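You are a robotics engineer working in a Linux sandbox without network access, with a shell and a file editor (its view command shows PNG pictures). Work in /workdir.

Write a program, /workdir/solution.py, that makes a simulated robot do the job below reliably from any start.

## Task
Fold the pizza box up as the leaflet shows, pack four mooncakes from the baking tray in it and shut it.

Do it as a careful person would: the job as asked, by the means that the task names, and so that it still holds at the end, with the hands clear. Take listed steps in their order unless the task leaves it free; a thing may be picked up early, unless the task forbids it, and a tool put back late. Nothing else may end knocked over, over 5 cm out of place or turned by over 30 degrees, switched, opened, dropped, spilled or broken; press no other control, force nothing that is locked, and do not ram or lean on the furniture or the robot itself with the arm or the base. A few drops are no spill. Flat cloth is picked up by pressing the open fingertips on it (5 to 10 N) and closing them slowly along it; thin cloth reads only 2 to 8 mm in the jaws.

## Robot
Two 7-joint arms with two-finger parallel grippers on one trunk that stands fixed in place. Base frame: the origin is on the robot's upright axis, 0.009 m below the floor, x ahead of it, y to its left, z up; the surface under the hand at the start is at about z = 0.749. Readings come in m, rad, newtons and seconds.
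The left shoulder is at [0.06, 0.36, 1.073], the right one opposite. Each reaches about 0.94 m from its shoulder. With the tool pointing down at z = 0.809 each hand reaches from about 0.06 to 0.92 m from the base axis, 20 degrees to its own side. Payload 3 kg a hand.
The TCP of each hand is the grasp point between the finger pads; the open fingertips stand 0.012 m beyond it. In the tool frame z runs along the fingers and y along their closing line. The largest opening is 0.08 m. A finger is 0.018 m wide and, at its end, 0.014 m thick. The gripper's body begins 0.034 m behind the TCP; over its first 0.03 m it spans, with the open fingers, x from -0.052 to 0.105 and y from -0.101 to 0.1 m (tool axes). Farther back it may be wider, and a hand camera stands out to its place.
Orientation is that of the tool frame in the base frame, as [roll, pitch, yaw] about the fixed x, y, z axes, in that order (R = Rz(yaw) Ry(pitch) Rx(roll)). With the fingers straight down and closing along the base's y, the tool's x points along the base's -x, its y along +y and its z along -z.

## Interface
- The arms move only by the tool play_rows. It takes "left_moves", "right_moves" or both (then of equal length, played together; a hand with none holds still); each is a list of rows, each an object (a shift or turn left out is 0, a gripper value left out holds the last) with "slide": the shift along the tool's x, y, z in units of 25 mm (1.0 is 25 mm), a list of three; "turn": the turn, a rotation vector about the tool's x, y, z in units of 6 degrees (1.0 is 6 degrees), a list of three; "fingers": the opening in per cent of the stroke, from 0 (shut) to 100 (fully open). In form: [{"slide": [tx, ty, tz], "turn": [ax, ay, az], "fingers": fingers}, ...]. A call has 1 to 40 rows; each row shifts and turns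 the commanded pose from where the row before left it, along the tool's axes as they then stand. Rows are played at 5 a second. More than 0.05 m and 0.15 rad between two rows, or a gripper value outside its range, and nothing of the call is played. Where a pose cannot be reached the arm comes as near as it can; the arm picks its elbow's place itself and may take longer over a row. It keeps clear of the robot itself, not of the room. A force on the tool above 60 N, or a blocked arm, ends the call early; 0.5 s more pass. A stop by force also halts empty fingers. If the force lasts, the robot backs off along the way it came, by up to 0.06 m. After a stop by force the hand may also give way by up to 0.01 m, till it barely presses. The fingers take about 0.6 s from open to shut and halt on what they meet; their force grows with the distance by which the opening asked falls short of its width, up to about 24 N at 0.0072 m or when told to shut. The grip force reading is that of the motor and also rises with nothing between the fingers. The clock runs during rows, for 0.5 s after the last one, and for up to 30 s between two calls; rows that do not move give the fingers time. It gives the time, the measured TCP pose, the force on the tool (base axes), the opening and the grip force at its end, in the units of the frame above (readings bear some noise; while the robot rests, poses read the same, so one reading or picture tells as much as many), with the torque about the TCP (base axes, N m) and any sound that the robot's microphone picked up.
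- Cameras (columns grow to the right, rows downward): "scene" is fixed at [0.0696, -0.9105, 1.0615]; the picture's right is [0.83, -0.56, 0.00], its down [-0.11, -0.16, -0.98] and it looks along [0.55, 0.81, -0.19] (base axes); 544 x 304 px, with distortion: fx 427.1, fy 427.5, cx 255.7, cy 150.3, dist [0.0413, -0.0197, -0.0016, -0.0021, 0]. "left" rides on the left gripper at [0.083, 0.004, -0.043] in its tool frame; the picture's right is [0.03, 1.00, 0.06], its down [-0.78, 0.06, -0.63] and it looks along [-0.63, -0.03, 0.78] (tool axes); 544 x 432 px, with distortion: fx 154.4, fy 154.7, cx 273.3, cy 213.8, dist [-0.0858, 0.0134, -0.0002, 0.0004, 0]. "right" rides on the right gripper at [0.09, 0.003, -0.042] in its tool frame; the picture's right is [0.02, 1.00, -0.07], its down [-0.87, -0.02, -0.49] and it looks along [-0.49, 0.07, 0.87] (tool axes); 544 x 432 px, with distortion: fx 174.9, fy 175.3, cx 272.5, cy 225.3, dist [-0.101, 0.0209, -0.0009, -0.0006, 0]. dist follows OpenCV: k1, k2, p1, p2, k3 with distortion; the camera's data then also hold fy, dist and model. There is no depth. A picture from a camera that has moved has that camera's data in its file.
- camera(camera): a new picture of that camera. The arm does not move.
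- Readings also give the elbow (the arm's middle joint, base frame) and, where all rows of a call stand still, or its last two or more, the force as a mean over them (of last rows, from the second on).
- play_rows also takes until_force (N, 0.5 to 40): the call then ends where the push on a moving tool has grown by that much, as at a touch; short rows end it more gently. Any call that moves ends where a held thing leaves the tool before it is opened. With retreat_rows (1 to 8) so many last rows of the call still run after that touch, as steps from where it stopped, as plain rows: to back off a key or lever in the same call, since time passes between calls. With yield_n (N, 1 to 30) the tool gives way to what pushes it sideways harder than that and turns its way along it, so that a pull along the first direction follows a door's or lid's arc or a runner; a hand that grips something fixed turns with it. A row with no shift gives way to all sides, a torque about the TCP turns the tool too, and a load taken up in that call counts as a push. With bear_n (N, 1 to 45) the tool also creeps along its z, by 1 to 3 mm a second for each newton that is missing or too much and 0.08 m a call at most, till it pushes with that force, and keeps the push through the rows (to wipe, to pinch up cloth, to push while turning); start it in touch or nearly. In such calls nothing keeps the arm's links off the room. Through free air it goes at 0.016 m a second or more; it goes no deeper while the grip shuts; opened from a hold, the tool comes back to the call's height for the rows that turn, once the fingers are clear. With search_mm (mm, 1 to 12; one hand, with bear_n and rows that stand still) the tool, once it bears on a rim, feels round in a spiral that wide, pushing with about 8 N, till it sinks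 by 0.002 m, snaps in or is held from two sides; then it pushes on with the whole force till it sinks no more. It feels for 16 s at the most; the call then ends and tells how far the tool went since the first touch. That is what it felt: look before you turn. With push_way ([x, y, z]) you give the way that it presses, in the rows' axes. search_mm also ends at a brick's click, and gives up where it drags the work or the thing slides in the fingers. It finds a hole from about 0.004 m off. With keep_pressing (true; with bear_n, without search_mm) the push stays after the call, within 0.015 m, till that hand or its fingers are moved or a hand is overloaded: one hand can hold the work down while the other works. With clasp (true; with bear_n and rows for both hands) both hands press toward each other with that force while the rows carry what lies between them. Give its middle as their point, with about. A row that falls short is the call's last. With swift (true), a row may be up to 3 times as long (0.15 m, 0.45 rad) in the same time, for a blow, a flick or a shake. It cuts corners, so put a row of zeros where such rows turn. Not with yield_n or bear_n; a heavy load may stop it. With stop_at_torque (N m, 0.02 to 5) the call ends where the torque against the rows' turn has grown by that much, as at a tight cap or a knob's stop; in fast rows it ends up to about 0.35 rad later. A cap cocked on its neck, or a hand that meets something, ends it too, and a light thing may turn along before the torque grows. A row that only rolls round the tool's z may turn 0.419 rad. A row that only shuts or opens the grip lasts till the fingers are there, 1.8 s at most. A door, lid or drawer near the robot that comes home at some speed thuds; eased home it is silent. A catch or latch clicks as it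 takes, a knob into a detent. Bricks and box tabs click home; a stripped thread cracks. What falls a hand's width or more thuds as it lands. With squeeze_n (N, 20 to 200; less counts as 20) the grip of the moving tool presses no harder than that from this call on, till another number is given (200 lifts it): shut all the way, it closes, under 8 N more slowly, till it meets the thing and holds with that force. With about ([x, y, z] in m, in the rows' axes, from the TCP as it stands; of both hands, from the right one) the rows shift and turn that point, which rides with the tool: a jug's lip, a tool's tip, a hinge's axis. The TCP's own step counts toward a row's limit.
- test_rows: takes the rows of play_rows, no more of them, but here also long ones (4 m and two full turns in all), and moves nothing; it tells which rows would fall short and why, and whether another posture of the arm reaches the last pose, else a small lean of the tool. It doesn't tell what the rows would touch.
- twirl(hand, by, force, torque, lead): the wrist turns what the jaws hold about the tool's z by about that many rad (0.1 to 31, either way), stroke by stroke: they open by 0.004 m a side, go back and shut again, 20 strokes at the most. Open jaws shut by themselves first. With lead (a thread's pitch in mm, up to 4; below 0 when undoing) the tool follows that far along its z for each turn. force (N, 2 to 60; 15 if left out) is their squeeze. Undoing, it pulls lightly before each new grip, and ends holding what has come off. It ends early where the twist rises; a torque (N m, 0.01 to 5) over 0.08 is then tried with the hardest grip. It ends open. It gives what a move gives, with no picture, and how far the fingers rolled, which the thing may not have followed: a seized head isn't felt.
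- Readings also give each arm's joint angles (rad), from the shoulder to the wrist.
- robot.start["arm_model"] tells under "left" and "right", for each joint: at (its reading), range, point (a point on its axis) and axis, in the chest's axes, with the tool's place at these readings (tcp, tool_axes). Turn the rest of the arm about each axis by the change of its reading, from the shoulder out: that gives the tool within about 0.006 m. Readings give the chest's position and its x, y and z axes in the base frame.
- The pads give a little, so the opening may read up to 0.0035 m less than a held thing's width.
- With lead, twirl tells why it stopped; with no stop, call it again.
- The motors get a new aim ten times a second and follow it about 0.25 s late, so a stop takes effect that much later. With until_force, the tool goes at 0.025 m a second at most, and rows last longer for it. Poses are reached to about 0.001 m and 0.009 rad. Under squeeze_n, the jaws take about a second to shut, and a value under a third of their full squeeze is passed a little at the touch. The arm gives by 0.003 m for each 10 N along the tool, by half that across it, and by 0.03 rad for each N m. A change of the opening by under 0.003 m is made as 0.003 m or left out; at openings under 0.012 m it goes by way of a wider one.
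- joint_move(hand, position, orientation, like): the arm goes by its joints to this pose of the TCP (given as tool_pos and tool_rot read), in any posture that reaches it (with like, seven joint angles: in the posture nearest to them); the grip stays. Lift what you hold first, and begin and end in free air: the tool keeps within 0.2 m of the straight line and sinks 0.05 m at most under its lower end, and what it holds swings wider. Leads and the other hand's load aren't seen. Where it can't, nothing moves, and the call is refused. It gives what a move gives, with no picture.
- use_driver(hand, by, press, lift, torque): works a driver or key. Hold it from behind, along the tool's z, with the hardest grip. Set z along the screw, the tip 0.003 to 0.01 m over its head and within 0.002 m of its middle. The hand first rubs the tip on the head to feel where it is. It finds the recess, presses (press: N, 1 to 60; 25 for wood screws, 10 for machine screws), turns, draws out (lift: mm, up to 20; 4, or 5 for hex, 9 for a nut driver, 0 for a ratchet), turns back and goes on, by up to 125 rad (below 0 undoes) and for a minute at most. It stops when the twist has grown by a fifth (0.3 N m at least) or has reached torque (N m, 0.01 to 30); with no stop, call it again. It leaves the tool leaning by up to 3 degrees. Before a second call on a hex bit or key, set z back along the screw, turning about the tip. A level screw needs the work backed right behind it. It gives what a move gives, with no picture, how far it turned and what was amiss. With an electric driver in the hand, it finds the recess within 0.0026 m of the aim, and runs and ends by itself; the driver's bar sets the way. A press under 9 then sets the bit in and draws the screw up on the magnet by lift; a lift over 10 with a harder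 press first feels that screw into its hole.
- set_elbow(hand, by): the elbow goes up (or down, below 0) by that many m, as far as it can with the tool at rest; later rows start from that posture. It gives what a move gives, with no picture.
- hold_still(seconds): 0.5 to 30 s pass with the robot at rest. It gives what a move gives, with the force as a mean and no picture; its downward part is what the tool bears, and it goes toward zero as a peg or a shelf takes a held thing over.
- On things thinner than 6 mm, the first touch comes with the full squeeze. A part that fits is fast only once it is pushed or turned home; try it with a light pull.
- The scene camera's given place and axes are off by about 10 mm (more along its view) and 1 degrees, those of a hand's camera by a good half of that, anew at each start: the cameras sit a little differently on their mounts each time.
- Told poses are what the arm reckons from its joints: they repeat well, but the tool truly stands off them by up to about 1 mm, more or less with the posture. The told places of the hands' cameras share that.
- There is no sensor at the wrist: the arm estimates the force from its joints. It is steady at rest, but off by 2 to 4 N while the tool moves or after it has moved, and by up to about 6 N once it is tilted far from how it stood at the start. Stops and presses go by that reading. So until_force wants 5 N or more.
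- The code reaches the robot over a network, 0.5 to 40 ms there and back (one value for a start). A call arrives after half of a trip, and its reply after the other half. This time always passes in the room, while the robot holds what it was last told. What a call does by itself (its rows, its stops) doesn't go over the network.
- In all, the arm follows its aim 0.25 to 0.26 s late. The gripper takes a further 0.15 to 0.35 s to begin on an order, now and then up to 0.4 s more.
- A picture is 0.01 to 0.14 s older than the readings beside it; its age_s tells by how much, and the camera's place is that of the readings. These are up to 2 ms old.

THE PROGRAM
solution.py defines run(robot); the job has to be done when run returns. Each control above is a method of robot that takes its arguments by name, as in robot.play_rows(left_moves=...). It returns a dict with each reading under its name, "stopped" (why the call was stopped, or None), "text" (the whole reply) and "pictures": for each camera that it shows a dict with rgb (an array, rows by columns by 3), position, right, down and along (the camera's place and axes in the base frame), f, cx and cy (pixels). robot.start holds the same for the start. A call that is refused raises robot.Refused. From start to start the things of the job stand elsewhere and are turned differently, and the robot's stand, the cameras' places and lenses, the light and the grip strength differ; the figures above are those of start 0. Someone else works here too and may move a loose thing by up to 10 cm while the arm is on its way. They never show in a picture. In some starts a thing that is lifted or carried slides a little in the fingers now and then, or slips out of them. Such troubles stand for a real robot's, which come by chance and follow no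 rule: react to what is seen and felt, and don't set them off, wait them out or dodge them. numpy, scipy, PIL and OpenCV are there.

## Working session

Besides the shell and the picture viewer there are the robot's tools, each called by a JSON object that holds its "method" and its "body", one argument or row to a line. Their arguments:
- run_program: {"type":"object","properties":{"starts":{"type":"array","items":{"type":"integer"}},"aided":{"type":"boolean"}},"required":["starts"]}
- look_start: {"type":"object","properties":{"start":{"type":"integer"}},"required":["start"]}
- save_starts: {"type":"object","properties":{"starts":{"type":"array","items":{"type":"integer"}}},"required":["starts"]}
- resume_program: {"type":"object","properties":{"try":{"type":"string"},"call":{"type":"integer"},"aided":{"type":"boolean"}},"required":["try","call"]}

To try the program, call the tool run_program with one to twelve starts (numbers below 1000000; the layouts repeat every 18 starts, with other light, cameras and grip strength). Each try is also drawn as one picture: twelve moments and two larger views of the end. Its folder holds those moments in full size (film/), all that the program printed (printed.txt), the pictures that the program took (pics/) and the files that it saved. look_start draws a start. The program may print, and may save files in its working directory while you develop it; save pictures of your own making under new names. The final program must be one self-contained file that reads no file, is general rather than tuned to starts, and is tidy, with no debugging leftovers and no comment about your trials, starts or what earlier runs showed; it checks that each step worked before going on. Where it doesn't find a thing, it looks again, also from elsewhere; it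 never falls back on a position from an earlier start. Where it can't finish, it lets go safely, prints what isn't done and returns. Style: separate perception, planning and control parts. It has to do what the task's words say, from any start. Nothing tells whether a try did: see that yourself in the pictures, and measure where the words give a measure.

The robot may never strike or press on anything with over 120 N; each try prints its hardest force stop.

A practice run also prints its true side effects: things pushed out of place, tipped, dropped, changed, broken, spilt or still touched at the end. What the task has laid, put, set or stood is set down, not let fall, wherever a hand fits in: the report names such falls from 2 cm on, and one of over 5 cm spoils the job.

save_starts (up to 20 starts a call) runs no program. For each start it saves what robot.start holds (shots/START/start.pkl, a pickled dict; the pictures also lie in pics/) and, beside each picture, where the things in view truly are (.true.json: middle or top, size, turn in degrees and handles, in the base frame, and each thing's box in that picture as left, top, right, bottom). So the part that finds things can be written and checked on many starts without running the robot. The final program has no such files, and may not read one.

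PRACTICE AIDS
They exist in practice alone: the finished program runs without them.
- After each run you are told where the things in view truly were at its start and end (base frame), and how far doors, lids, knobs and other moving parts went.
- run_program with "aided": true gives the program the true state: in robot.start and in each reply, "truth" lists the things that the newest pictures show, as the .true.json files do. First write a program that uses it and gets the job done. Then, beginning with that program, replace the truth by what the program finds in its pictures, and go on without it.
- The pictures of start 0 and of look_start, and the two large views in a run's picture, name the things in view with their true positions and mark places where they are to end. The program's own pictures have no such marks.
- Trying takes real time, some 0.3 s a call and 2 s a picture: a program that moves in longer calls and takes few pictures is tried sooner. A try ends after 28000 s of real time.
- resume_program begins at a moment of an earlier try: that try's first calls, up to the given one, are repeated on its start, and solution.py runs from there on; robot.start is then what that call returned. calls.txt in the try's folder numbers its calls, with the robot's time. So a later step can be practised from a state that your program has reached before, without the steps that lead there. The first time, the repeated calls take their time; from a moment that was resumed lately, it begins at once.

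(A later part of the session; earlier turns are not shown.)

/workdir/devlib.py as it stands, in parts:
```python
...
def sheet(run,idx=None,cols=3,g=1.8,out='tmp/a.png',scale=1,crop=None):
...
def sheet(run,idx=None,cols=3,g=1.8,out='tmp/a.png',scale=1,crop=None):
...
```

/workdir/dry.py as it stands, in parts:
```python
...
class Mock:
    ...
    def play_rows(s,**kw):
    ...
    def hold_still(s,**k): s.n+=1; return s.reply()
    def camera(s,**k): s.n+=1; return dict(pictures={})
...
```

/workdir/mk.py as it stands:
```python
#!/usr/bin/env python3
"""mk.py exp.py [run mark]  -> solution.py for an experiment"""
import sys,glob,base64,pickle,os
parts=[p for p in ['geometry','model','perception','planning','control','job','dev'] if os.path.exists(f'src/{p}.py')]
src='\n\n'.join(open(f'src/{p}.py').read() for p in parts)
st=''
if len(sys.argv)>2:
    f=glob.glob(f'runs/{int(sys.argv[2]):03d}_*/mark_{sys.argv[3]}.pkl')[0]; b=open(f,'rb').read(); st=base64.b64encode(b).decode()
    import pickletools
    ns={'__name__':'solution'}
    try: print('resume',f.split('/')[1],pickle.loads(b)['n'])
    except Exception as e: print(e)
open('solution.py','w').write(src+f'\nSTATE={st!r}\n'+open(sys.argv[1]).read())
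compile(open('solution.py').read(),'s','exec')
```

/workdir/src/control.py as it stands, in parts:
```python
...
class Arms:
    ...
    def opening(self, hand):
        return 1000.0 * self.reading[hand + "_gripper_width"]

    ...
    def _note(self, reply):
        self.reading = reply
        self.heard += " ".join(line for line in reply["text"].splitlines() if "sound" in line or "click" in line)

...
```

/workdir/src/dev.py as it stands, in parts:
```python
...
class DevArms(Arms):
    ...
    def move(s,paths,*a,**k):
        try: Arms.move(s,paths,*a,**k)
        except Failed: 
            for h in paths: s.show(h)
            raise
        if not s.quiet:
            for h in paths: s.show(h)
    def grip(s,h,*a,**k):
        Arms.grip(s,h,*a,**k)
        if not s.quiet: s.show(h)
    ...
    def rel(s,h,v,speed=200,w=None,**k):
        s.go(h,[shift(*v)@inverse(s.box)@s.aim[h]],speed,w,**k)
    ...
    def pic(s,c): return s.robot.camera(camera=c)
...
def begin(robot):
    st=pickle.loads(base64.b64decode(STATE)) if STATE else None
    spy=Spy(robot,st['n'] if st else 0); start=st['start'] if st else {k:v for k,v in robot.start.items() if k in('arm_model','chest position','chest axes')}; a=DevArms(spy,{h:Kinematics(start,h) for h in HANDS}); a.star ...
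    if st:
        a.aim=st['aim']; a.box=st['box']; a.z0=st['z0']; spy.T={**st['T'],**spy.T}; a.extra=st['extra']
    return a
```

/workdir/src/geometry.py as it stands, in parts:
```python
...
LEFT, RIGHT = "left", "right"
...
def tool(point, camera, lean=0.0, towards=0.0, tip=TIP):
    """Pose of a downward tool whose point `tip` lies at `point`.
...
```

{"method": "resume_program", "body": {
  "try": "036_start0",
  "call": 201,
  "aided": true
}}

```text
start 0: the program ran to its end; ended at 282 s after 12 calls; force stops 0; side effects: none; picture: runs/037_start0/film.png
truly, at the start (base frame, m): pizza box middle [0.562, -0.139, 0.75], turned -159.0 degrees; mooncake middle [0.57, 0.201, 0.764], turned 138.0 degrees; pizza box inside top [0.562, -0.141, 0.752], turned -159.0 degrees; mooncake middle [0.432, 0.214, 0.764], turned 69.0 degrees; mooncake middle [0.504, 0.127, 0.764], turned -104.0 degrees; mooncake middle [0.471, 0.26, 0.764], turned -56.0 degrees; pizza box left back ear middle [0.699, -0.205, 0.75], turned to 0.0 degrees (shut 90.0, open 0.0); pizza box back wall middle [0.601, -0.243, 0.75], turned to -0.0 degrees (shut 90.0, open 0.0); pizza box left side middle [0.661, -0.102, 0.75], turned to 0.0 degrees (shut 90.0, open 0.0); box leaflet middle [0.809, -0.042, 0.882], turned -80.0 degrees; pizza box left lid wing middle [0.729, -0.311, 0.75], turned to 0.0 degrees (shut 90.0, open 0.0); pizza box lid middle [0.638, -0.342, 0.75], turned to 0.0 degrees (shut 90.0, open 0.0); pizza box right back ear middle [0.502, -0.279, 0.75], turned to 0.0 degrees (shut 90.0, open 0.0); pizza box right side middle [0.463, -0.176, 0.75], turned to 0.0 degrees (shut 90.0, open 0.0); pizza box left front ear middle [0.621, 0.003, 0.75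], turned to -0.0 degrees (shut 90.0, open 0.0); pizza box front wall middle [0.523, -0.035, 0.75], turned to -0.0 degrees (shut 90.0, open 0.0)
truly, at the end (base frame, m): pizza box middle [0.515, -0.212, 0.75], turned -175.0 degrees; mooncake middle [0.57, 0.201, 0.764], turned 138.0 degrees; pizza box inside top [0.515, -0.214, 0.752], turned -175.0 degrees; mooncake middle [0.432, 0.214, 0.764], turned 69.0 degrees; mooncake middle [0.504, 0.127, 0.764], turned -104.0 degrees; mooncake middle [0.471, 0.26, 0.764], turned -56.0 degrees; baking tray middle [0.503, 0.195, 0.755], turned 46.0 degrees; pizza box lid flap middle [0.54, -0.485, 0.872], turned to 52.4 degrees (shut 90.0, open 0.0); pizza box right lid wing middle [0.444, -0.415, 0.827], turned to 50.2 degrees (shut 90.0, open 0.0); pizza box lid middle [0.533, -0.412, 0.813], turned to -0.3 degrees (shut 90.0, open 0.0); pizza box left lid wing middle [0.621, -0.399, 0.828], turned to 50.8 degrees (shut 90.0, open 0.0); pizza box back wall middle [0.525, -0.32, 0.762], turned to 29.3 degrees (shut 90.0, open 0.0); pizza box right back ear middle [0.469, -0.3, 0.774], turned to 89.8 degrees (shut 90.0, open 0.0); pizza box front wall middle [0.507, -0.126, 0.775], turned to 89.5 degrees (shut 90.0, open 0.0); pizza box wall top middle [0.507, -0.129, 0.799], turned to 80.7 degrees (shut 90.0, open 0.0); pizza box inner wall middle [0.508, -0.133, 0.776], turned to 98.3 degrees (shut 90.0, open 0.0)
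truly, parts that move: pizza box left back ear turns from 90 (shut) to 0 (open) degrees: 0 at the start, 0 to 85.3 on the way, 85.3 at the end; pizza box back wall turns from 90 (shut) to 0 (open) degrees: -0 at the start, -0 to 29.3 on the way, 29.3 at the end; pizza box left side turns from 90 (shut) to 0 (open) degrees: 0 at the start, 0 to 88.7 on the way, 88.7 at the end; pizza box left lid wing turns from 90 (shut) to 0 (open) degrees: 0 at the start, 0 to 50.8 on the way, 50.8 at the end; pizza box lid turns from 90 (shut) to 0 (open) degrees: 0 at the start, -0.3 to 0 on the way, -0.3 at the end; pizza box right back ear turns from 90 (shut) to 0 (open) degrees: 0 at the start, 0 to 89.8 on the way, 89.8 at the end; pizza box right side turns from 90 (shut) to 0 (open) degrees: 0 at the start, 0 to 91.6 on the way, 91.6 at the end; pizza box left front ear turns from 90 (shut) to 0 (open) degrees: -0 at the start, -0 to -0 on the way, -0 at the end
grip t 263.5 w 44.30 f 2.70 [-0.2  1.3  0. ] stopped in row 1 (left hand): the held thing left the tool; the commanded pose is now the measured one  [(0.753, [0.047, 0.047, 0.023])]
time: 263.5
left_tool_pos: [0.5705, 0.2011, 0.7749]
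left_tool_rot: [-3.138, 0.002, 2.62]
left_ft_force: [-0.2, 1.3, 0.0]
left_mean force: [-0.15, 1.32, -0.02]
left_ft_torque: [-0.41, 0.07, 0.12]
left_gripper_width: 0.0443
left_finger_force: 2.7
left_joint angles: [0.363, 0.515, -0.052, 2.246, 0.08, 0.382, -0.279]
left_elbow: [0.2741, 0.2833, 1.3081]
right_tool_pos: [0.4914, -0.5157, 1.0221]
right_tool_rot: [3.138, 0.002, -3.056]
right_ft_force: [0.0, 1.0, -0.4]
right_mean force: [0.09, 0.88, -0.56]
right_ft_torque: [-0.02, -0.1, -0.02]
right_gripper_width: 0.0497
right_finger_force: 0.1
right_joint angles: [-1.293, -0.337, 0.918, 2.424, 0.332, 0.955, -0.686]
right_elbow: [0.1071, -0.287, 1.3881]
left joints allow a turn about the tool's z of: [4.189, -2.967]
chest position: [-0.0001, -0.0, 1.0732]
chest axes: [[1.0, 0.0, 0.0], [0.0, 1.0, 0.0], [0.0, 0.0, 1.0]]
stopped in row 1 (left hand): the held thing left the tool; the commanded pose is now the measured one
hold t 264.6 w 44.30 f 2.40 [-0.1  1.2 -0.2]   [(0.753, [0.047, 0.047, 0.023])]
hold t 265.6 w 44.30 f 2.30 [-0.2  1.3 -0.1]   [(0.753, [0.047, 0.047, 0.023])]
hold t 266.6 w 44.30 f 2.20 [-0.1  1.3 -0.1]   [(0.753, [0.047, 0.047, 0.023])]
up t 267.3 w 44.30 f 2.10 [-0.4  0.3 -1.2]   [(0.76, [0.047, 0.047, 0.023])]
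up t 268.4 w 44.30 f 2.20 [-0.5  0.8 -1.3]   [(0.8, [0.047, 0.047, 0.023])]
up t 279.7 w 44.30 f 2.30 [-0.5  0.8 -1.2]   [(0.8, [0.047, 0.047, 0.023])]
down t 281.0 w 44.30 f 1.60 [ 0.6 -0.4  1.2]   [(0.753, [0.047, 0.047, 0.023])]
```

```bash
cd /workdir && cat tmp/steps2.py > tmp/e2.py; cat >> tmp/e2.py <<'E'
def run(robot):
    a=begin(robot); a.quiet=True
    def rd(t): print(t,'w%.1f f%.1f'%(a.opening(LEFT),a.reading['left_finger_force']),'STOP' if a.reading['stopped'] else '',*[round(k['foot_top_z'][0]*1000-753) for k in a.robot.cakes if abs(k['centre'][0]-c[0]/1000)<.01],end=' | ')
    for c,az,w in [((570,201),150,46),((432,214),150,45),((504,127),135,44),((471,260),135,43)]:
        P=lambda z:tool((*c,749.1+z),az)
        a.move({LEFT:[P(50),P(13)]},100,grip={LEFT:58}); a.grip(LEFT,52)
        t=a.reading['time']; a.grip(LEFT,w); rd('grip %g %.1fs'%(w,a.reading['time']-t))
        for i in range(2): a._note(a.robot.hold_still(seconds=1)); rd('hold')
        a.move({LEFT:[P(20)]},40); rd('up')
        a.move({LEFT:[P(20)]*10},40); rd('up')
        a.move({LEFT:[P(13)]},60); rd('down')
        a.grip(LEFT,56); a.pic('left'); a.move({LEFT:[P(50)]}); print()
E
./mk.py tmp/e2.py 36 around
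```

```text
resume 036_start0 201
```

{"method": "resume_program", "body": {
  "try": "036_start0",
  "call": 201,
  "aided": true
}}

```text
start 0: the program crashed; ended at 308 s after 34 calls; force stops 1, the hardest at 60 N; side effects: mooncake broken; mooncake broken; mooncake is still touched; picture: runs/038_start0/film.png
truly, at the start (base frame, m): pizza box middle [0.562, -0.139, 0.75], turned -159.0 degrees; mooncake middle [0.57, 0.201, 0.764], turned 138.0 degrees; pizza box inside top [0.562, -0.141, 0.752], turned -159.0 degrees; mooncake middle [0.432, 0.214, 0.764], turned 69.0 degrees; mooncake middle [0.504, 0.127, 0.764], turned -104.0 degrees; mooncake middle [0.471, 0.26, 0.764], turned -56.0 degrees; pizza box left back ear middle [0.699, -0.205, 0.75], turned to 0.0 degrees (shut 90.0, open 0.0); pizza box back wall middle [0.601, -0.243, 0.75], turned to -0.0 degrees (shut 90.0, open 0.0); pizza box left side middle [0.661, -0.102, 0.75], turned to 0.0 degrees (shut 90.0, open 0.0); box leaflet middle [0.809, -0.042, 0.882], turned -80.0 degrees; pizza box left lid wing middle [0.729, -0.311, 0.75], turned to 0.0 degrees (shut 90.0, open 0.0); pizza box lid middle [0.638, -0.342, 0.75], turned to 0.0 degrees (shut 90.0, open 0.0); pizza box right back ear middle [0.502, -0.279, 0.75], turned to 0.0 degrees (shut 90.0, open 0.0); pizza box right side middle [0.463, -0.176, 0.75], turned to 0.0 degrees (shut 90.0, open 0.0); pizza box left front ear middle [0.621, 0.003, 0.75], turned to -0.0 degrees (shut 90.0, open 0.0); pizza box front wall middle [0.523, -0.035, 0.75], turned to -0.0 degrees (shut 90.0, open 0.0)
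truly, at the end (base frame, m): pizza box middle [0.515, -0.212, 0.75], turned -175.0 degrees; mooncake middle [0.571, 0.201, 0.764], turned 138.0 degrees; pizza box inside top [0.515, -0.214, 0.752], turned -175.0 degrees; mooncake middle [0.433, 0.215, 0.764], turned 70.0 degrees; mooncake middle [0.514, 0.157, 0.764], turned -102.0 degrees; mooncake middle [0.474, 0.259, 0.76], turned -56.0 degrees; baking tray middle [0.504, 0.195, 0.755], turned 46.0 degrees; pizza box lid flap middle [0.54, -0.485, 0.872], turned to 52.4 degrees (shut 90.0, open 0.0); pizza box right lid wing middle [0.444, -0.415, 0.827], turned to 50.2 degrees (shut 90.0, open 0.0); pizza box lid middle [0.533, -0.412, 0.813], turned to -0.3 degrees (shut 90.0, open 0.0); pizza box left lid wing middle [0.621, -0.399, 0.828], turned to 50.8 degrees (shut 90.0, open 0.0); pizza box back wall middle [0.525, -0.32, 0.762], turned to 29.3 degrees (shut 90.0, open 0.0); pizza box right back ear middle [0.469, -0.3, 0.774], turned to 89.8 degrees (shut 90.0, open 0.0); blue tray middle [0.486, 0.589, 0.768], turned -73.0 degrees; pizza box left back ear middle [0.578, -0.292, 0.775], turned to 85.3 degrees (shut 90.0, open 0.0); pizza box front wall middle [0.507, -0.126, 0.775], turned to 89.5 degrees (shut 90.0, open 0.0)
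truly, parts that move: pizza box left back ear turns from 90 (shut) to 0 (open) degrees: 0 at the start, 0 to 85.3 on the way, 85.3 at the end; pizza box back wall turns from 90 (shut) to 0 (open) degrees: -0 at the start, -0 to 29.3 on the way, 29.3 at the end; pizza box left side turns from 90 (shut) to 0 (open) degrees: 0 at the start, 0 to 0 on the way, 0 at the end; pizza box left lid wing turns from 90 (shut) to 0 (open) degrees: 0 at the start, 0 to 50.8 on the way, 50.8 at the end; pizza box lid turns from 90 (shut) to 0 (open) degrees: 0 at the start, -0.3 to 0 on the way, -0.3 at the end; pizza box right back ear turns from 90 (shut) to 0 (open) degrees: 0 at the start, 0 to 89.8 on the way, 89.8 at the end; pizza box right side turns from 90 (shut) to 0 (open) degrees: 0 at the start, 0 to 0 on the way, 0 at the end; pizza box left front ear turns from 90 (shut) to 0 (open) degrees: -0 at the start, -0 to -0 on the way, -0 at the end
grip 46 1.5s w44.6 f2.5  0 | hold w44.6 f1.8  0 | hold w44.6 f2.1  0 | up w44.6 f2.2  6 | up w44.6 f2.0  6 | down w44.6 f1.9  0 | 
grip 45 1.8s w45.1 f0.1 STOP 0 | hold w45.1 f0.1  0 | hold w45.1 f0.0  0 | up w45.1 f0.1  0 | up w45.1 f0.1  0 | down w45.1 f0.0  0 | 
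grip 44 1.3s w44.8 f1.7  0 | hold w44.8 f2.1  0 | hold w44.8 f1.8  0 | up w44.8 f2.2  7 | up w44.8 f1.9  7 | down w44.8 f1.8  0 | 
235 l -475,-1,27 e 0.0,0.0,0.0 F -1,-1,2 w59 #0,-0,1 y0 t0 LS~89 RS~92 LFE~90 RFE~90 FW90 WT~81 IW~98 LBE85 RBE90 BW29 LW51 RW50 FL52 stops so far: 1, the hardest at 60 N stopped in row 9 (left hand): the force on the tool passed its limit at 60 N (the readings are from after the stop); the commanded pose is now the mea
Traceback (most recent call last):
  File "solution.py", line 376, in run
    a.move({LEFT:[P(50),P(13)]},100,grip={LEFT:58}); a.grip(LEFT,52)
    ~~~~~~^^^^^^^^^^^^^^^^^^^^^^^^^^^^^^^^^^^^^^^^^
  File "solution.py", line 318, in move
    try: Arms.move(s,paths,*a,**k)
         ~~~~~~~~~^^^^^^^^^^^^^^^^
  File "solution.py", line 245, in move
    raise Failed("a move ended early: %s" % (self.reading["stopped"] or "out of reach"))
<run_path>.Failed: a move ended early: stopped in row 9 (left hand): the force on the tool passed its limit at 60 N (the readings are from after the stop); the commanded pose is now the measured one
```

```bash
cd /workdir && python3 -c "
from devlib import *
sheet(38,cols=3,scale=3,g=1.8,crop=(180,110,360,210))
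"; tail -36 runs/038_start0/calls.txt | cut -c1-200
```

```text
200 262.2 s play_rows
201 262.2 s camera
202 263.5 s play_rows
203 264.9 s play_rows
204 266.4 s play_rows
205 267.9 s hold_still
206 269.4 s hold_still
207 270.1 s play_rows
208 272.7 s play_rows
209 273.4 s play_rows
210 274.9 s play_rows
211 274.9 s camera
212 275.6 s play_rows
213 278.5 s play_rows
214 280.1 s play_rows
215 281.9 s play_rows
216 283.4 s hold_still
217 284.9 s hold_still
218 285.7 s play_rows
219 288.2 s play_rows
220 288.9 s play_rows
221 290.4 s play_rows
222 290.5 s camera
223 291.2 s play_rows
224 293.5 s play_rows
225 295.0 s play_rows
226 296.3 s play_rows
227 297.8 s hold_still
228 299.3 s hold_still
229 300.1 s play_rows
230 302.6 s play_rows
231 303.3 s play_rows
232 305.2 s play_rows
233 305.2 s camera
234 306.0 s play_rows
235 308.5 s play_rows
```

View /workdir/tmp/a.png

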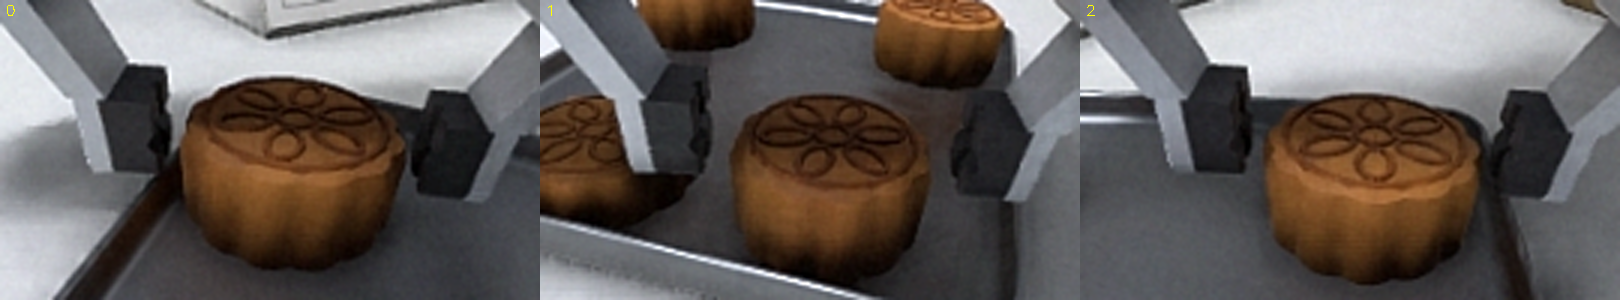

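View /workdir/runs/038_start0/film.png

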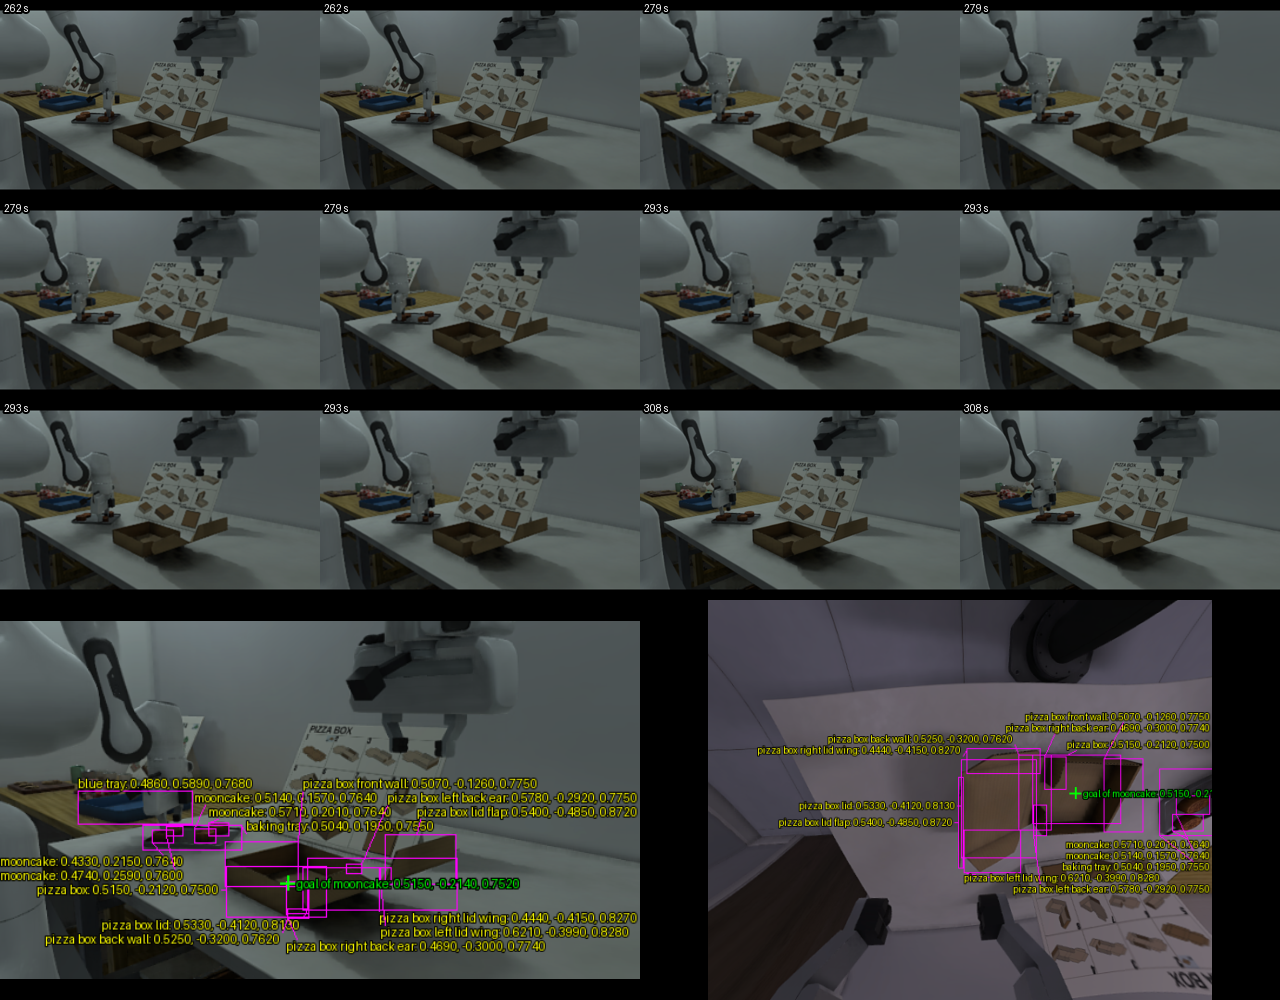

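```bash
cd /workdir && cat tmp/steps2.py > tmp/e2.py; cat >> tmp/e2.py <<'E'
def run(robot):
    a=begin(robot); a.quiet=True
    def rd(t): print(t,'w%.2f f%.1f'%(a.opening(LEFT),a.reading['left_finger_force']),*['STOP']*bool(a.reading['stopped']),*[round(k['foot_top_z'][0]*1000-753) for k in a.robot.cakes if abs(k['centre'][0]-c[0]/1000)<.01 and t=='up'],end=' | ')
    c=(570,201); P=lambda z:tool((*c,749.1+z),150)
    a.move({LEFT:[P(50)]})
    for w in np.arange(46,44.3,-.2):
        a.grip(LEFT,52); a.grip(LEFT,w); rd('%.1f'%w)
    print('\nsmall')
    for w in (44,43.6,43.2,42.8,42.4,42,41.6,41.2,40.8,40.4,43.5,46.6):
        a.grip(LEFT,w); rd('%.1f'%w)
    a.grip(LEFT,58); a.move({LEFT:[P(13)]},60)
    for w in (46.8,46.6,46.4,46.2,46,46,45.8,45.6):
        print(); a.grip(LEFT,w+3.6); t=a.reading['time']; a.grip(LEFT,w); rd('grip %g %.1fs'%(w,a.reading['time']-t))
        a.move({LEFT:[P(20)]*4},40); rd('up')
        a.move({LEFT:[P(13)]},60); rd('down')
    a.grip(LEFT,56); a.pic('left')
E
./mk.py tmp/e2.py 36 around
```

```text
resume 036_start0 201
```

{"method": "resume_program", "body": {
  "try": "036_start0",
  "call": 201,
  "aided": true
}}

```text
start 0: the program ran to its end; ended at 342 s after 67 calls; force stops 0; side effects: none; picture: runs/039_start0/film.png
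truly, at the start (base frame, m): pizza box middle [0.562, -0.139, 0.75], turned -159.0 degrees; mooncake middle [0.57, 0.201, 0.764], turned 138.0 degrees; pizza box inside top [0.562, -0.141, 0.752], turned -159.0 degrees; mooncake middle [0.432, 0.214, 0.764], turned 69.0 degrees; mooncake middle [0.504, 0.127, 0.764], turned -104.0 degrees; mooncake middle [0.471, 0.26, 0.764], turned -56.0 degrees; pizza box left back ear middle [0.699, -0.205, 0.75], turned to 0.0 degrees (shut 90.0, open 0.0); pizza box back wall middle [0.601, -0.243, 0.75], turned to -0.0 degrees (shut 90.0, open 0.0); pizza box left side middle [0.661, -0.102, 0.75], turned to 0.0 degrees (shut 90.0, open 0.0); box leaflet middle [0.809, -0.042, 0.882], turned -80.0 degrees; pizza box left lid wing middle [0.729, -0.311, 0.75], turned to 0.0 degrees (shut 90.0, open 0.0); pizza box lid middle [0.638, -0.342, 0.75], turned to 0.0 degrees (shut 90.0, open 0.0); pizza box right back ear middle [0.502, -0.279, 0.75], turned to 0.0 degrees (shut 90.0, open 0.0); pizza box right side middle [0.463, -0.176, 0.75], turned to 0.0 degrees (shut 90.0, open 0.0); pizza box left front ear middle [0.621, 0.003, 0.75], turned to -0.0 degrees (shut 90.0, open 0.0); pizza box front wall middle [0.523, -0.035, 0.75], turned to -0.0 degrees (shut 90.0, open 0.0)
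truly, at the end (base frame, m): pizza box middle [0.515, -0.212, 0.75], turned -175.0 degrees; mooncake middle [0.57, 0.201, 0.764], turned 141.0 degrees; pizza box inside top [0.515, -0.214, 0.752], turned -175.0 degrees; mooncake middle [0.432, 0.214, 0.764], turned 69.0 degrees; mooncake middle [0.504, 0.127, 0.764], turned -104.0 degrees; mooncake middle [0.471, 0.26, 0.764], turned -56.0 degrees; baking tray middle [0.503, 0.195, 0.755], turned 46.0 degrees; pizza box lid flap middle [0.54, -0.485, 0.872], turned to 52.4 degrees (shut 90.0, open 0.0); pizza box right lid wing middle [0.444, -0.415, 0.827], turned to 50.2 degrees (shut 90.0, open 0.0); pizza box lid middle [0.533, -0.412, 0.813], turned to -0.3 degrees (shut 90.0, open 0.0); pizza box left lid wing middle [0.621, -0.399, 0.828], turned to 50.8 degrees (shut 90.0, open 0.0); pizza box back wall middle [0.525, -0.32, 0.762], turned to 29.3 degrees (shut 90.0, open 0.0); pizza box right back ear middle [0.469, -0.3, 0.774], turned to 89.8 degrees (shut 90.0, open 0.0); pizza box front wall middle [0.507, -0.126, 0.775], turned to 89.5 degrees (shut 90.0, open 0.0); pizza box wall top middle [0.507, -0.129, 0.799], turned to 80.7 degrees (shut 90.0, open 0.0); pizza box inner wall middle [0.508, -0.133, 0.776], turned to 98.3 degrees (shut 90.0, open 0.0)
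truly, parts that move: pizza box left back ear turns from 90 (shut) to 0 (open) degrees: 0 at the start, 0 to 0 on the way, 0 at the end; pizza box back wall turns from 90 (shut) to 0 (open) degrees: -0 at the start, -0 to 29.3 on the way, 29.3 at the end; pizza box left side turns from 90 (shut) to 0 (open) degrees: 0 at the start, 0 to 0 on the way, 0 at the end; pizza box left lid wing turns from 90 (shut) to 0 (open) degrees: 0 at the start, 0 to 50.8 on the way, 50.8 at the end; pizza box lid turns from 90 (shut) to 0 (open) degrees: 0 at the start, -0.3 to 0 on the way, -0.3 at the end; pizza box right back ear turns from 90 (shut) to 0 (open) degrees: 0 at the start, 0 to 89.8 on the way, 89.8 at the end; pizza box right side turns from 90 (shut) to 0 (open) degrees: 0 at the start, 0 to 0 on the way, 0 at the end; pizza box left front ear turns from 90 (shut) to 0 (open) degrees: -0 at the start, -0 to -0 on the way, -0 at the end
46.0 w46.40 f0.0 | 45.8 w45.40 f0.1 | 45.6 w45.40 f0.0 | 45.4 w45.40 f0.0 | 45.2 w45.40 f0.2 | 45.0 w45.40 f0.1 | 44.8 w44.30 f0.1 | 44.6 w44.30 f0.1 | 44.4 w44.30 f0.0 | 
small
44.0 w44.30 f0.0 | 43.6 w44.30 f0.0 | 43.2 w44.30 f0.2 | 42.8 w44.30 f0.0 | 42.4 w41.30 f0.1 | 42.0 w41.30 f0.0 | 41.6 w41.30 f0.1 | 41.2 w41.30 f0.1 | 40.8 w41.30 f0.0 | 40.4 w41.30 f0.1 | 43.5 w44.30 f0.1 | 46.6 w47.50 f0.1 | 
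grip 46.8 1.1s w46.70 f0.5 | up w46.70 f0.2 0 | down w46.70 f0.5 | 
grip 46.6 1.1s w46.70 f0.1 | up w46.70 f0.2 0 | down w46.70 f0.3 | 
grip 46.4 1.1s w46.70 f0.0 | up w46.70 f0.1 0 | down w46.70 f0.1 | 
grip 46.2 1.1s w46.70 f0.0 | up w46.70 f0.0 0 | down w46.70 f0.1 | 
grip 46 1.1s w46.20 f0.9 | up w46.20 f0.5 7 | down w46.20 f0.4 | 
grip 46 1.5s w46.20 f0.6 | up w46.40 f1.3 6 | down w46.20 f0.6 | 
grip 45.8 1.1s w44.60 f2.2 | up w44.30 f2.2 7 | down w44.30 f1.8 | 
grip 45.6 1.1s w45.60 f1.2 | up w45.60 f0.7 7 | down w45.90 f1.3 |
```

```bash
cd /workdir && cat tmp/steps2.py > tmp/e2.py; cat >> tmp/e2.py <<'E'
def run(robot):
    a=begin(robot); a.quiet=True
    def rd(t=''): print(t,'%.1f/%.1f'%(a.opening(LEFT),a.reading['left_finger_force']),*['STOP']*bool(a.reading['stopped']),end=' |')
    a.rel(LEFT,(0,0,40))
    for c,az,w,kw in [((570,201),150,44,{}),((432,214),135,43,{}),((504,127),135,45,dict(squeeze_n=20)),((471,260),135,44,dict(squeeze_n=20))]:
        P=lambda z:tool((*c,749.1+z),az)
        a.move({LEFT:[P(50)]},grip={LEFT:58}); a.pic('left')
        c=min([np.array(k['centre'][:2])*1000 for k in a.robot.cakes],key=lambda p:np.linalg.norm(p-c)); print('\n',c,w,kw)
        a.move({LEFT:[P(40)]}); a.move({LEFT:[P(13)]},60)
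        for i in range(8):
            a.grip(LEFT,52); w0=a.opening(LEFT)
            t=a.reading['time']; a.grip(LEFT,w,**kw); rd(' %.1f %.1fs'%(w0,a.reading['time']-t))
        a.grip(LEFT,56); a.pic('left'); a.move({LEFT:[P(50)]})
E
./mk.py tmp/e2.py 36 around
```

```text
resume 036_start0 201
```

{"method": "resume_program", "body": {
  "try": "036_start0",
  "call": 201,
  "aided": true
}}

```text
start 0: the program ran to its end; ended at 379 s after 93 calls; force stops 0; side effects: mooncake broken; mooncake broken; mooncake broken; picture: runs/040_start0/film.png
truly, at the start (base frame, m): pizza box middle [0.562, -0.139, 0.75], turned -159.0 degrees; mooncake middle [0.57, 0.201, 0.764], turned 138.0 degrees; pizza box inside top [0.562, -0.141, 0.752], turned -159.0 degrees; mooncake middle [0.432, 0.214, 0.764], turned 69.0 degrees; mooncake middle [0.504, 0.127, 0.764], turned -104.0 degrees; mooncake middle [0.471, 0.26, 0.764], turned -56.0 degrees; pizza box left back ear middle [0.699, -0.205, 0.75], turned to 0.0 degrees (shut 90.0, open 0.0); pizza box back wall middle [0.601, -0.243, 0.75], turned to -0.0 degrees (shut 90.0, open 0.0); pizza box left side middle [0.661, -0.102, 0.75], turned to 0.0 degrees (shut 90.0, open 0.0); box leaflet middle [0.809, -0.042, 0.882], turned -80.0 degrees; pizza box left lid wing middle [0.729, -0.311, 0.75], turned to 0.0 degrees (shut 90.0, open 0.0); pizza box lid middle [0.638, -0.342, 0.75], turned to 0.0 degrees (shut 90.0, open 0.0); pizza box right back ear middle [0.502, -0.279, 0.75], turned to 0.0 degrees (shut 90.0, open 0.0); pizza box right side middle [0.463, -0.176, 0.75], turned to 0.0 degrees (shut 90.0, open 0.0); pizza box left front ear middle [0.621, 0.003, 0.75], turned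 to -0.0 degrees (shut 90.0, open 0.0); pizza box front wall middle [0.523, -0.035, 0.75], turned to -0.0 degrees (shut 90.0, open 0.0)
truly, at the end (base frame, m): pizza box middle [0.515, -0.212, 0.75], turned -175.0 degrees; mooncake middle [0.57, 0.201, 0.764], turned 137.0 degrees; pizza box inside top [0.515, -0.214, 0.752], turned -175.0 degrees; mooncake middle [0.435, 0.213, 0.761], turned 67.0 degrees; mooncake middle [0.514, 0.155, 0.764], turned -108.0 degrees; mooncake middle [0.471, 0.256, 0.76], turned -56.0 degrees; baking tray middle [0.503, 0.195, 0.755], turned 46.0 degrees; pizza box lid flap middle [0.54, -0.485, 0.872], turned to 52.4 degrees (shut 90.0, open 0.0); pizza box right lid wing middle [0.444, -0.415, 0.827], turned to 50.2 degrees (shut 90.0, open 0.0); pizza box lid middle [0.533, -0.412, 0.813], turned to -0.3 degrees (shut 90.0, open 0.0); pizza box left lid wing middle [0.621, -0.399, 0.828], turned to 50.8 degrees (shut 90.0, open 0.0); pizza box back wall middle [0.525, -0.32, 0.762], turned to 29.3 degrees (shut 90.0, open 0.0); pizza box right back ear middle [0.469, -0.3, 0.774], turned to 89.8 degrees (shut 90.0, open 0.0); blue tray middle [0.486, 0.589, 0.768], turned -73.0 degrees; pizza box left back ear middle [0.578, -0.292, 0.775], turned to 85.3 degrees (shut 90.0, open 0.0); pizza box front wall middle [0.507, -0.126, 0.775], turned to 89.5 degrees (shut 90.0, open 0.0)
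truly, parts that move: pizza box left back ear turns from 90 (shut) to 0 (open) degrees: 0 at the start, 0 to 85.3 on the way, 85.3 at the end; pizza box back wall turns from 90 (shut) to 0 (open) degrees: -0 at the start, -0 to 29.3 on the way, 29.3 at the end; pizza box left side turns from 90 (shut) to 0 (open) degrees: 0 at the start, 0 to 0 on the way, 0 at the end; pizza box left lid wing turns from 90 (shut) to 0 (open) degrees: 0 at the start, 0 to 50.8 on the way, 50.8 at the end; pizza box lid turns from 90 (shut) to 0 (open) degrees: 0 at the start, -0.3 to 0 on the way, -0.3 at the end; pizza box right back ear turns from 90 (shut) to 0 (open) degrees: 0 at the start, 0 to 89.8 on the way, 89.8 at the end; pizza box right side turns from 90 (shut) to 0 (open) degrees: 0 at the start, 0 to 91.6 on the way, 91.6 at the end; pizza box left front ear turns from 90 (shut) to 0 (open) degrees: -0 at the start, -0 to -0 on the way, -0 at the end

 [570. 201.] 44 {}
 52.4 1.5s 44.0/2.5 STOP | 52.1 1.5s 44.8/1.7 | 51.8 1.5s 44.6/2.5 | 51.6 1.3s 44.3/2.5 | 52.4 1.5s 44.0/2.9 STOP | 52.1 1.3s 44.8/1.2 | 51.8 1.5s 44.6/1.9 | 51.6 1.3s 44.3/2.3 |
 [432. 214.] 43 {}
 52.4 1.3s 43.7/4.2 | 51.6 1.3s 43.7/3.2 | 51.8 1.5s 44.0/3.0 | 52.1 1.3s 44.3/2.9 | 52.1 1.5s 44.3/2.5 | 52.1 1.9s 43.5/3.0 | 51.6 1.5s 44.0/3.3 | 52.1 1.4s 44.0/3.3 |
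 [504. 127.] 45 {'squeeze_n': 20}
 52.1 1.8s 45.4/1.9 STOP | 52.4 1.3s 44.3/2.4 STOP | 52.4 1.3s 40.0/10.7 STOP | 52.1 1.3s 45.1/0.0 | 52.1 1.4s 45.1/0.0 | 52.1 1.3s 45.1/0.0 | 52.1 1.4s 45.1/0.0 | 52.1 1.7s 45.1/0.1 |
 [471. 257.] 44 {'squeeze_n': 20}
 52.1 1.5s 44.3/0.3 | 52.1 1.3s 44.0/0.1 | 52.1 1.6s 44.0/0.1 | 52.1 1.5s 44.0/0.1 | 52.1 1.6s 44.0/0.0 | 52.1 1.5s 44.3/0.1 | 52.1 1.5s 44.0/0.1 | 52.1 1.3s 44.0/0.0 |
```

```bash
cd /workdir && cat tmp/steps2.py > tmp/e2.py; cat >> tmp/e2.py <<'E'
import time
def run(robot):
    a=begin(robot); a.quiet=True
    def rd(t=''): print(t,'%.1f/%.1f'%(a.opening(LEFT),a.reading['left_finger_force']),*['STOP']*bool(a.reading['stopped']),end=' |')
    r=a.robot.test_rows(left_moves=[{}]); print(list(r),r['text'])
    out=[]
    for w in (43,44,45):
        a.grip(LEFT,80); rd('open')
        a._note(a.robot.play_rows(left_moves=[{'slide':[0.002,0,0],'fingers':w/.8}])); rd(w); t0=a.reading['time']
        ims=[]
        for i in range(26):
            r=robot.camera(camera='left'); ims.append(r['pictures']['left']['rgb'][::-1,::-1][147:153,170:380]); time.sleep(0.02 if i<16 else 0.1)
        print(r.get('time',0)-t0,r['pictures']['left']['age_s'])
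        a._note(a.robot.hold_still(seconds=.5)); rd(a.reading['time']-t0); out.append(np.vstack(ims))
    cv2.imwrite('strip.png',cv2.resize(np.hstack(out)[...,::-1],None,fx=3,fy=4,interpolation=cv2.INTER_CUBIC))
E
./mk.py tmp/e2.py 36 around
```

```text
resume 036_start0 201
```

{"method": "resume_program", "body": {
  "try": "036_start0",
  "call": 201
}}

```text
start 0: the program ran to its end; ended at 279 s after 88 calls; force stops 0; side effects: mooncake is still touched; picture: runs/041_start0/film.png
truly, at the start (base frame, m): pizza box middle [0.562, -0.139, 0.75], turned -159.0 degrees; mooncake middle [0.57, 0.201, 0.764], turned 138.0 degrees; pizza box inside top [0.562, -0.141, 0.752], turned -159.0 degrees; mooncake middle [0.432, 0.214, 0.764], turned 69.0 degrees; mooncake middle [0.504, 0.127, 0.764], turned -104.0 degrees; mooncake middle [0.471, 0.26, 0.764], turned -56.0 degrees; pizza box left back ear middle [0.699, -0.205, 0.75], turned to 0.0 degrees (shut 90.0, open 0.0); pizza box back wall middle [0.601, -0.243, 0.75], turned to -0.0 degrees (shut 90.0, open 0.0); pizza box left side middle [0.661, -0.102, 0.75], turned to 0.0 degrees (shut 90.0, open 0.0); box leaflet middle [0.809, -0.042, 0.882], turned -80.0 degrees; pizza box left lid wing middle [0.729, -0.311, 0.75], turned to 0.0 degrees (shut 90.0, open 0.0); pizza box lid middle [0.638, -0.342, 0.75], turned to 0.0 degrees (shut 90.0, open 0.0); pizza box right back ear middle [0.502, -0.279, 0.75], turned to 0.0 degrees (shut 90.0, open 0.0); pizza box right side middle [0.463, -0.176, 0.75], turned to 0.0 degrees (shut 90.0, open 0.0); pizza box left front ear middle [0.621, 0.003, 0.75], turned to -0.0 degrees (shut 90.0, open 0.0); pizza box front wall middle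 [0.523, -0.035, 0.75], turned to -0.0 degrees (shut 90.0, open 0.0)
truly, at the end (base frame, m): pizza box middle [0.515, -0.212, 0.75], turned -175.0 degrees; mooncake middle [0.57, 0.201, 0.764], turned 137.0 degrees; pizza box inside top [0.515, -0.214, 0.752], turned -175.0 degrees; mooncake middle [0.432, 0.214, 0.764], turned 69.0 degrees; mooncake middle [0.504, 0.127, 0.764], turned -104.0 degrees; mooncake middle [0.471, 0.26, 0.764], turned -56.0 degrees; baking tray middle [0.503, 0.195, 0.755], turned 46.0 degrees; pizza box lid flap middle [0.54, -0.485, 0.872], turned to 52.4 degrees (shut 90.0, open 0.0); pizza box right lid wing middle [0.444, -0.415, 0.827], turned to 50.2 degrees (shut 90.0, open 0.0); pizza box lid middle [0.533, -0.412, 0.813], turned to -0.3 degrees (shut 90.0, open 0.0); pizza box left lid wing middle [0.621, -0.399, 0.828], turned to 50.8 degrees (shut 90.0, open 0.0); pizza box back wall middle [0.525, -0.32, 0.762], turned to 29.3 degrees (shut 90.0, open 0.0); pizza box right back ear middle [0.469, -0.3, 0.774], turned to 89.8 degrees (shut 90.0, open 0.0); pizza box front wall middle [0.507, -0.126, 0.775], turned to 89.5 degrees (shut 90.0, open 0.0); pizza box wall top middle [0.507, -0.129, 0.799], turned to 80.7 degrees (shut 90.0, open 0.0); pizza box inner wall middle [0.508, -0.133, 0.776], turned to 98.3 degrees (shut 90.0, open 0.0)
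truly, parts that move: pizza box left back ear turns from 90 (shut) to 0 (open) degrees: 0 at the start, 0 to 0 on the way, 0 at the end; pizza box back wall turns from 90 (shut) to 0 (open) degrees: -0 at the start, -0 to 29.3 on the way, 29.3 at the end; pizza box left side turns from 90 (shut) to 0 (open) degrees: 0 at the start, 0 to 0 on the way, 0 at the end; pizza box left lid wing turns from 90 (shut) to 0 (open) degrees: 0 at the start, 0 to 50.8 on the way, 50.8 at the end; pizza box lid turns from 90 (shut) to 0 (open) degrees: 0 at the start, -0.3 to 0 on the way, -0.3 at the end; pizza box right back ear turns from 90 (shut) to 0 (open) degrees: 0 at the start, 0 to 89.8 on the way, 89.8 at the end; pizza box right side turns from 90 (shut) to 0 (open) degrees: 0 at the start, 0 to 0 on the way, 0 at the end; pizza box left front ear turns from 90 (shut) to 0 (open) degrees: -0 at the start, -0 to -0 on the way, -0 at the end
['stopped', 'text', 'every row is in reach', 'pictures'] every row is in reach
open 79.9/0.0 |43 44.0/2.9 |-264.9 0.039
2.900000000000034 44.0/2.5 |open 79.9/0.1 |44 44.8/1.4 |-270.4 0.031
2.900000000000034 44.8/1.8 |open 79.7/0.1 |45 45.1/1.1 |-276.0 0.024
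2.8999999999999773 45.1/1.3 |
```

View /workdir/runs/041_start0/strip.png

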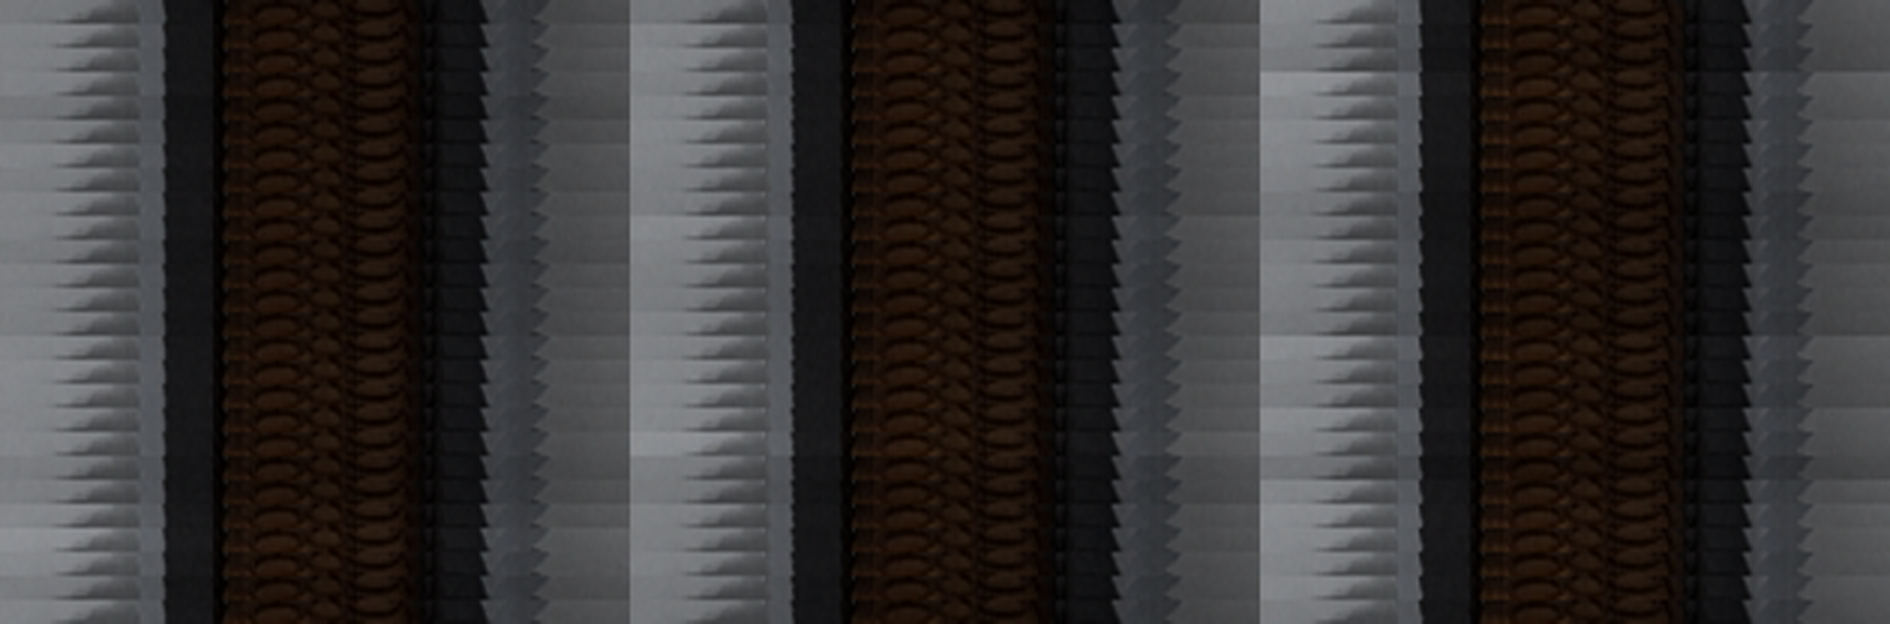

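```bash
cd /workdir && cat tmp/steps2.py > tmp/e2.py; cat >> tmp/e2.py <<'E'
def run(robot):
    a=begin(robot); a.quiet=True
    a.rel(LEFT,(0,0,40)); rng=np.random.default_rng(1); log=[]
    for k,(c,az,mode) in enumerate([((570,201),150,'move'),((432,214),50,'still'),((471,260),50,'ramp'),((504,127),135,'wide')]):
        P=lambda z:tool((*c,749.1+z),az)
        a.move({LEFT:[P(50)]},grip={LEFT:58})
        a.move({LEFT:[P(40)]}); a.move({LEFT:[P(13)]},60); bad=0
        for i,w in enumerate(np.linspace(42.5,46.3,24)):
            a.grip(LEFT,70 if mode=='wide' else 52); w0=a.opening(LEFT); t=a.reading['time']
            s=[0.002*(-1)**i,0,0]
            rows={'move':[{'slide':s,'fingers':w/.8}],'wide':[{'fingers':w/.8}],'still':[{'fingers':w/.8}],'ramp':[{'fingers':(w+3.2)/.8},{'fingers':w/.8}]}[mode]
            a._note(a.robot.play_rows(left_moves=rows))
            r=[mode,w0,w,a.reading['time']-t,a.opening(LEFT),a.reading['left_finger_force'],bool(a.reading['stopped'])]
            a._note(a.robot.hold_still(seconds=.5)); r+=[a.opening(LEFT),a.reading['left_finger_force']]; log.append(r)
            if r[-1]<0.25: break
        a.grip(LEFT,56); a.move({LEFT:[P(50)]})
    pickle.dump(log,open('log.pkl','wb'))
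E
./mk.py tmp/e2.py 36 around
```

```text
resume 036_start0 201
```

{"method": "resume_program", "body": {
  "try": "036_start0",
  "call": 201
}}

```text
start 0: the program ran to its end; ended at 380 s after 99 calls; force stops 0; side effects: mooncake broken; mooncake broken; mooncake broken; mooncake broken; picture: runs/042_start0/film.png
truly, at the start (base frame, m): pizza box middle [0.562, -0.139, 0.75], turned -159.0 degrees; mooncake middle [0.57, 0.201, 0.764], turned 138.0 degrees; pizza box inside top [0.562, -0.141, 0.752], turned -159.0 degrees; mooncake middle [0.432, 0.214, 0.764], turned 69.0 degrees; mooncake middle [0.504, 0.127, 0.764], turned -104.0 degrees; mooncake middle [0.471, 0.26, 0.764], turned -56.0 degrees; pizza box left back ear middle [0.699, -0.205, 0.75], turned to 0.0 degrees (shut 90.0, open 0.0); pizza box back wall middle [0.601, -0.243, 0.75], turned to -0.0 degrees (shut 90.0, open 0.0); pizza box left side middle [0.661, -0.102, 0.75], turned to 0.0 degrees (shut 90.0, open 0.0); box leaflet middle [0.809, -0.042, 0.882], turned -80.0 degrees; pizza box left lid wing middle [0.729, -0.311, 0.75], turned to 0.0 degrees (shut 90.0, open 0.0); pizza box lid middle [0.638, -0.342, 0.75], turned to 0.0 degrees (shut 90.0, open 0.0); pizza box right back ear middle [0.502, -0.279, 0.75], turned to 0.0 degrees (shut 90.0, open 0.0); pizza box right side middle [0.463, -0.176, 0.75], turned to 0.0 degrees (shut 90.0, open 0.0); pizza box left front ear middle [0.621, 0.003, 0.75], turned to -0.0 degrees (shut 90.0, open 0.0); pizza box front wall middle [0.523, -0.035, 0.75], turned to -0.0 degrees (shut 90.0, open 0.0)
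truly, at the end (base frame, m): pizza box middle [0.515, -0.212, 0.75], turned -175.0 degrees; mooncake middle [0.512, 0.154, 0.761], turned -103.0 degrees; pizza box inside top [0.515, -0.214, 0.752], turned -175.0 degrees; mooncake middle [0.433, 0.213, 0.764], turned 69.0 degrees; mooncake middle [0.57, 0.201, 0.764], turned 136.0 degrees; mooncake middle [0.47, 0.258, 0.764], turned -49.0 degrees; baking tray middle [0.504, 0.195, 0.755], turned 46.0 degrees; pizza box lid flap middle [0.54, -0.485, 0.872], turned to 52.4 degrees (shut 90.0, open 0.0); pizza box right lid wing middle [0.444, -0.415, 0.827], turned to 50.2 degrees (shut 90.0, open 0.0); pizza box lid middle [0.533, -0.412, 0.813], turned to -0.3 degrees (shut 90.0, open 0.0); pizza box front wall middle [0.507, -0.126, 0.775], turned to 89.5 degrees (shut 90.0, open 0.0); pizza box wall top middle [0.507, -0.129, 0.799], turned to 80.7 degrees (shut 90.0, open 0.0); pizza box left lid wing middle [0.621, -0.399, 0.828], turned to 50.8 degrees (shut 90.0, open 0.0); pizza box inner wall middle [0.508, -0.133, 0.776], turned to 98.3 degrees (shut 90.0, open 0.0); pizza box back wall middle [0.525, -0.32, 0.762], turned to 29.3 degrees (shut 90.0, open 0.0); pizza box right back ear middle [0.469, -0.3, 0.774], turned to 89.8 degrees (shut 90.0, open 0.0)
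truly, parts that move: pizza box left back ear turns from 90 (shut) to 0 (open) degrees: 0 at the start, 0 to 85.3 on the way, 85.3 at the end; pizza box back wall turns from 90 (shut) to 0 (open) degrees: -0 at the start, -0 to 29.3 on the way, 29.3 at the end; pizza box left side turns from 90 (shut) to 0 (open) degrees: 0 at the start, 0 to 0 on the way, 0 at the end; pizza box left lid wing turns from 90 (shut) to 0 (open) degrees: 0 at the start, 0 to 50.8 on the way, 50.8 at the end; pizza box lid turns from 90 (shut) to 0 (open) degrees: 0 at the start, -0.3 to 0 on the way, -0.3 at the end; pizza box right back ear turns from 90 (shut) to 0 (open) degrees: 0 at the start, 0 to 89.8 on the way, 89.8 at the end; pizza box right side turns from 90 (shut) to 0 (open) degrees: 0 at the start, 0 to 0 on the way, 0 at the end; pizza box left front ear turns from 90 (shut) to 0 (open) degrees: -0 at the start, -0 to -0 on the way, -0 at the end
```

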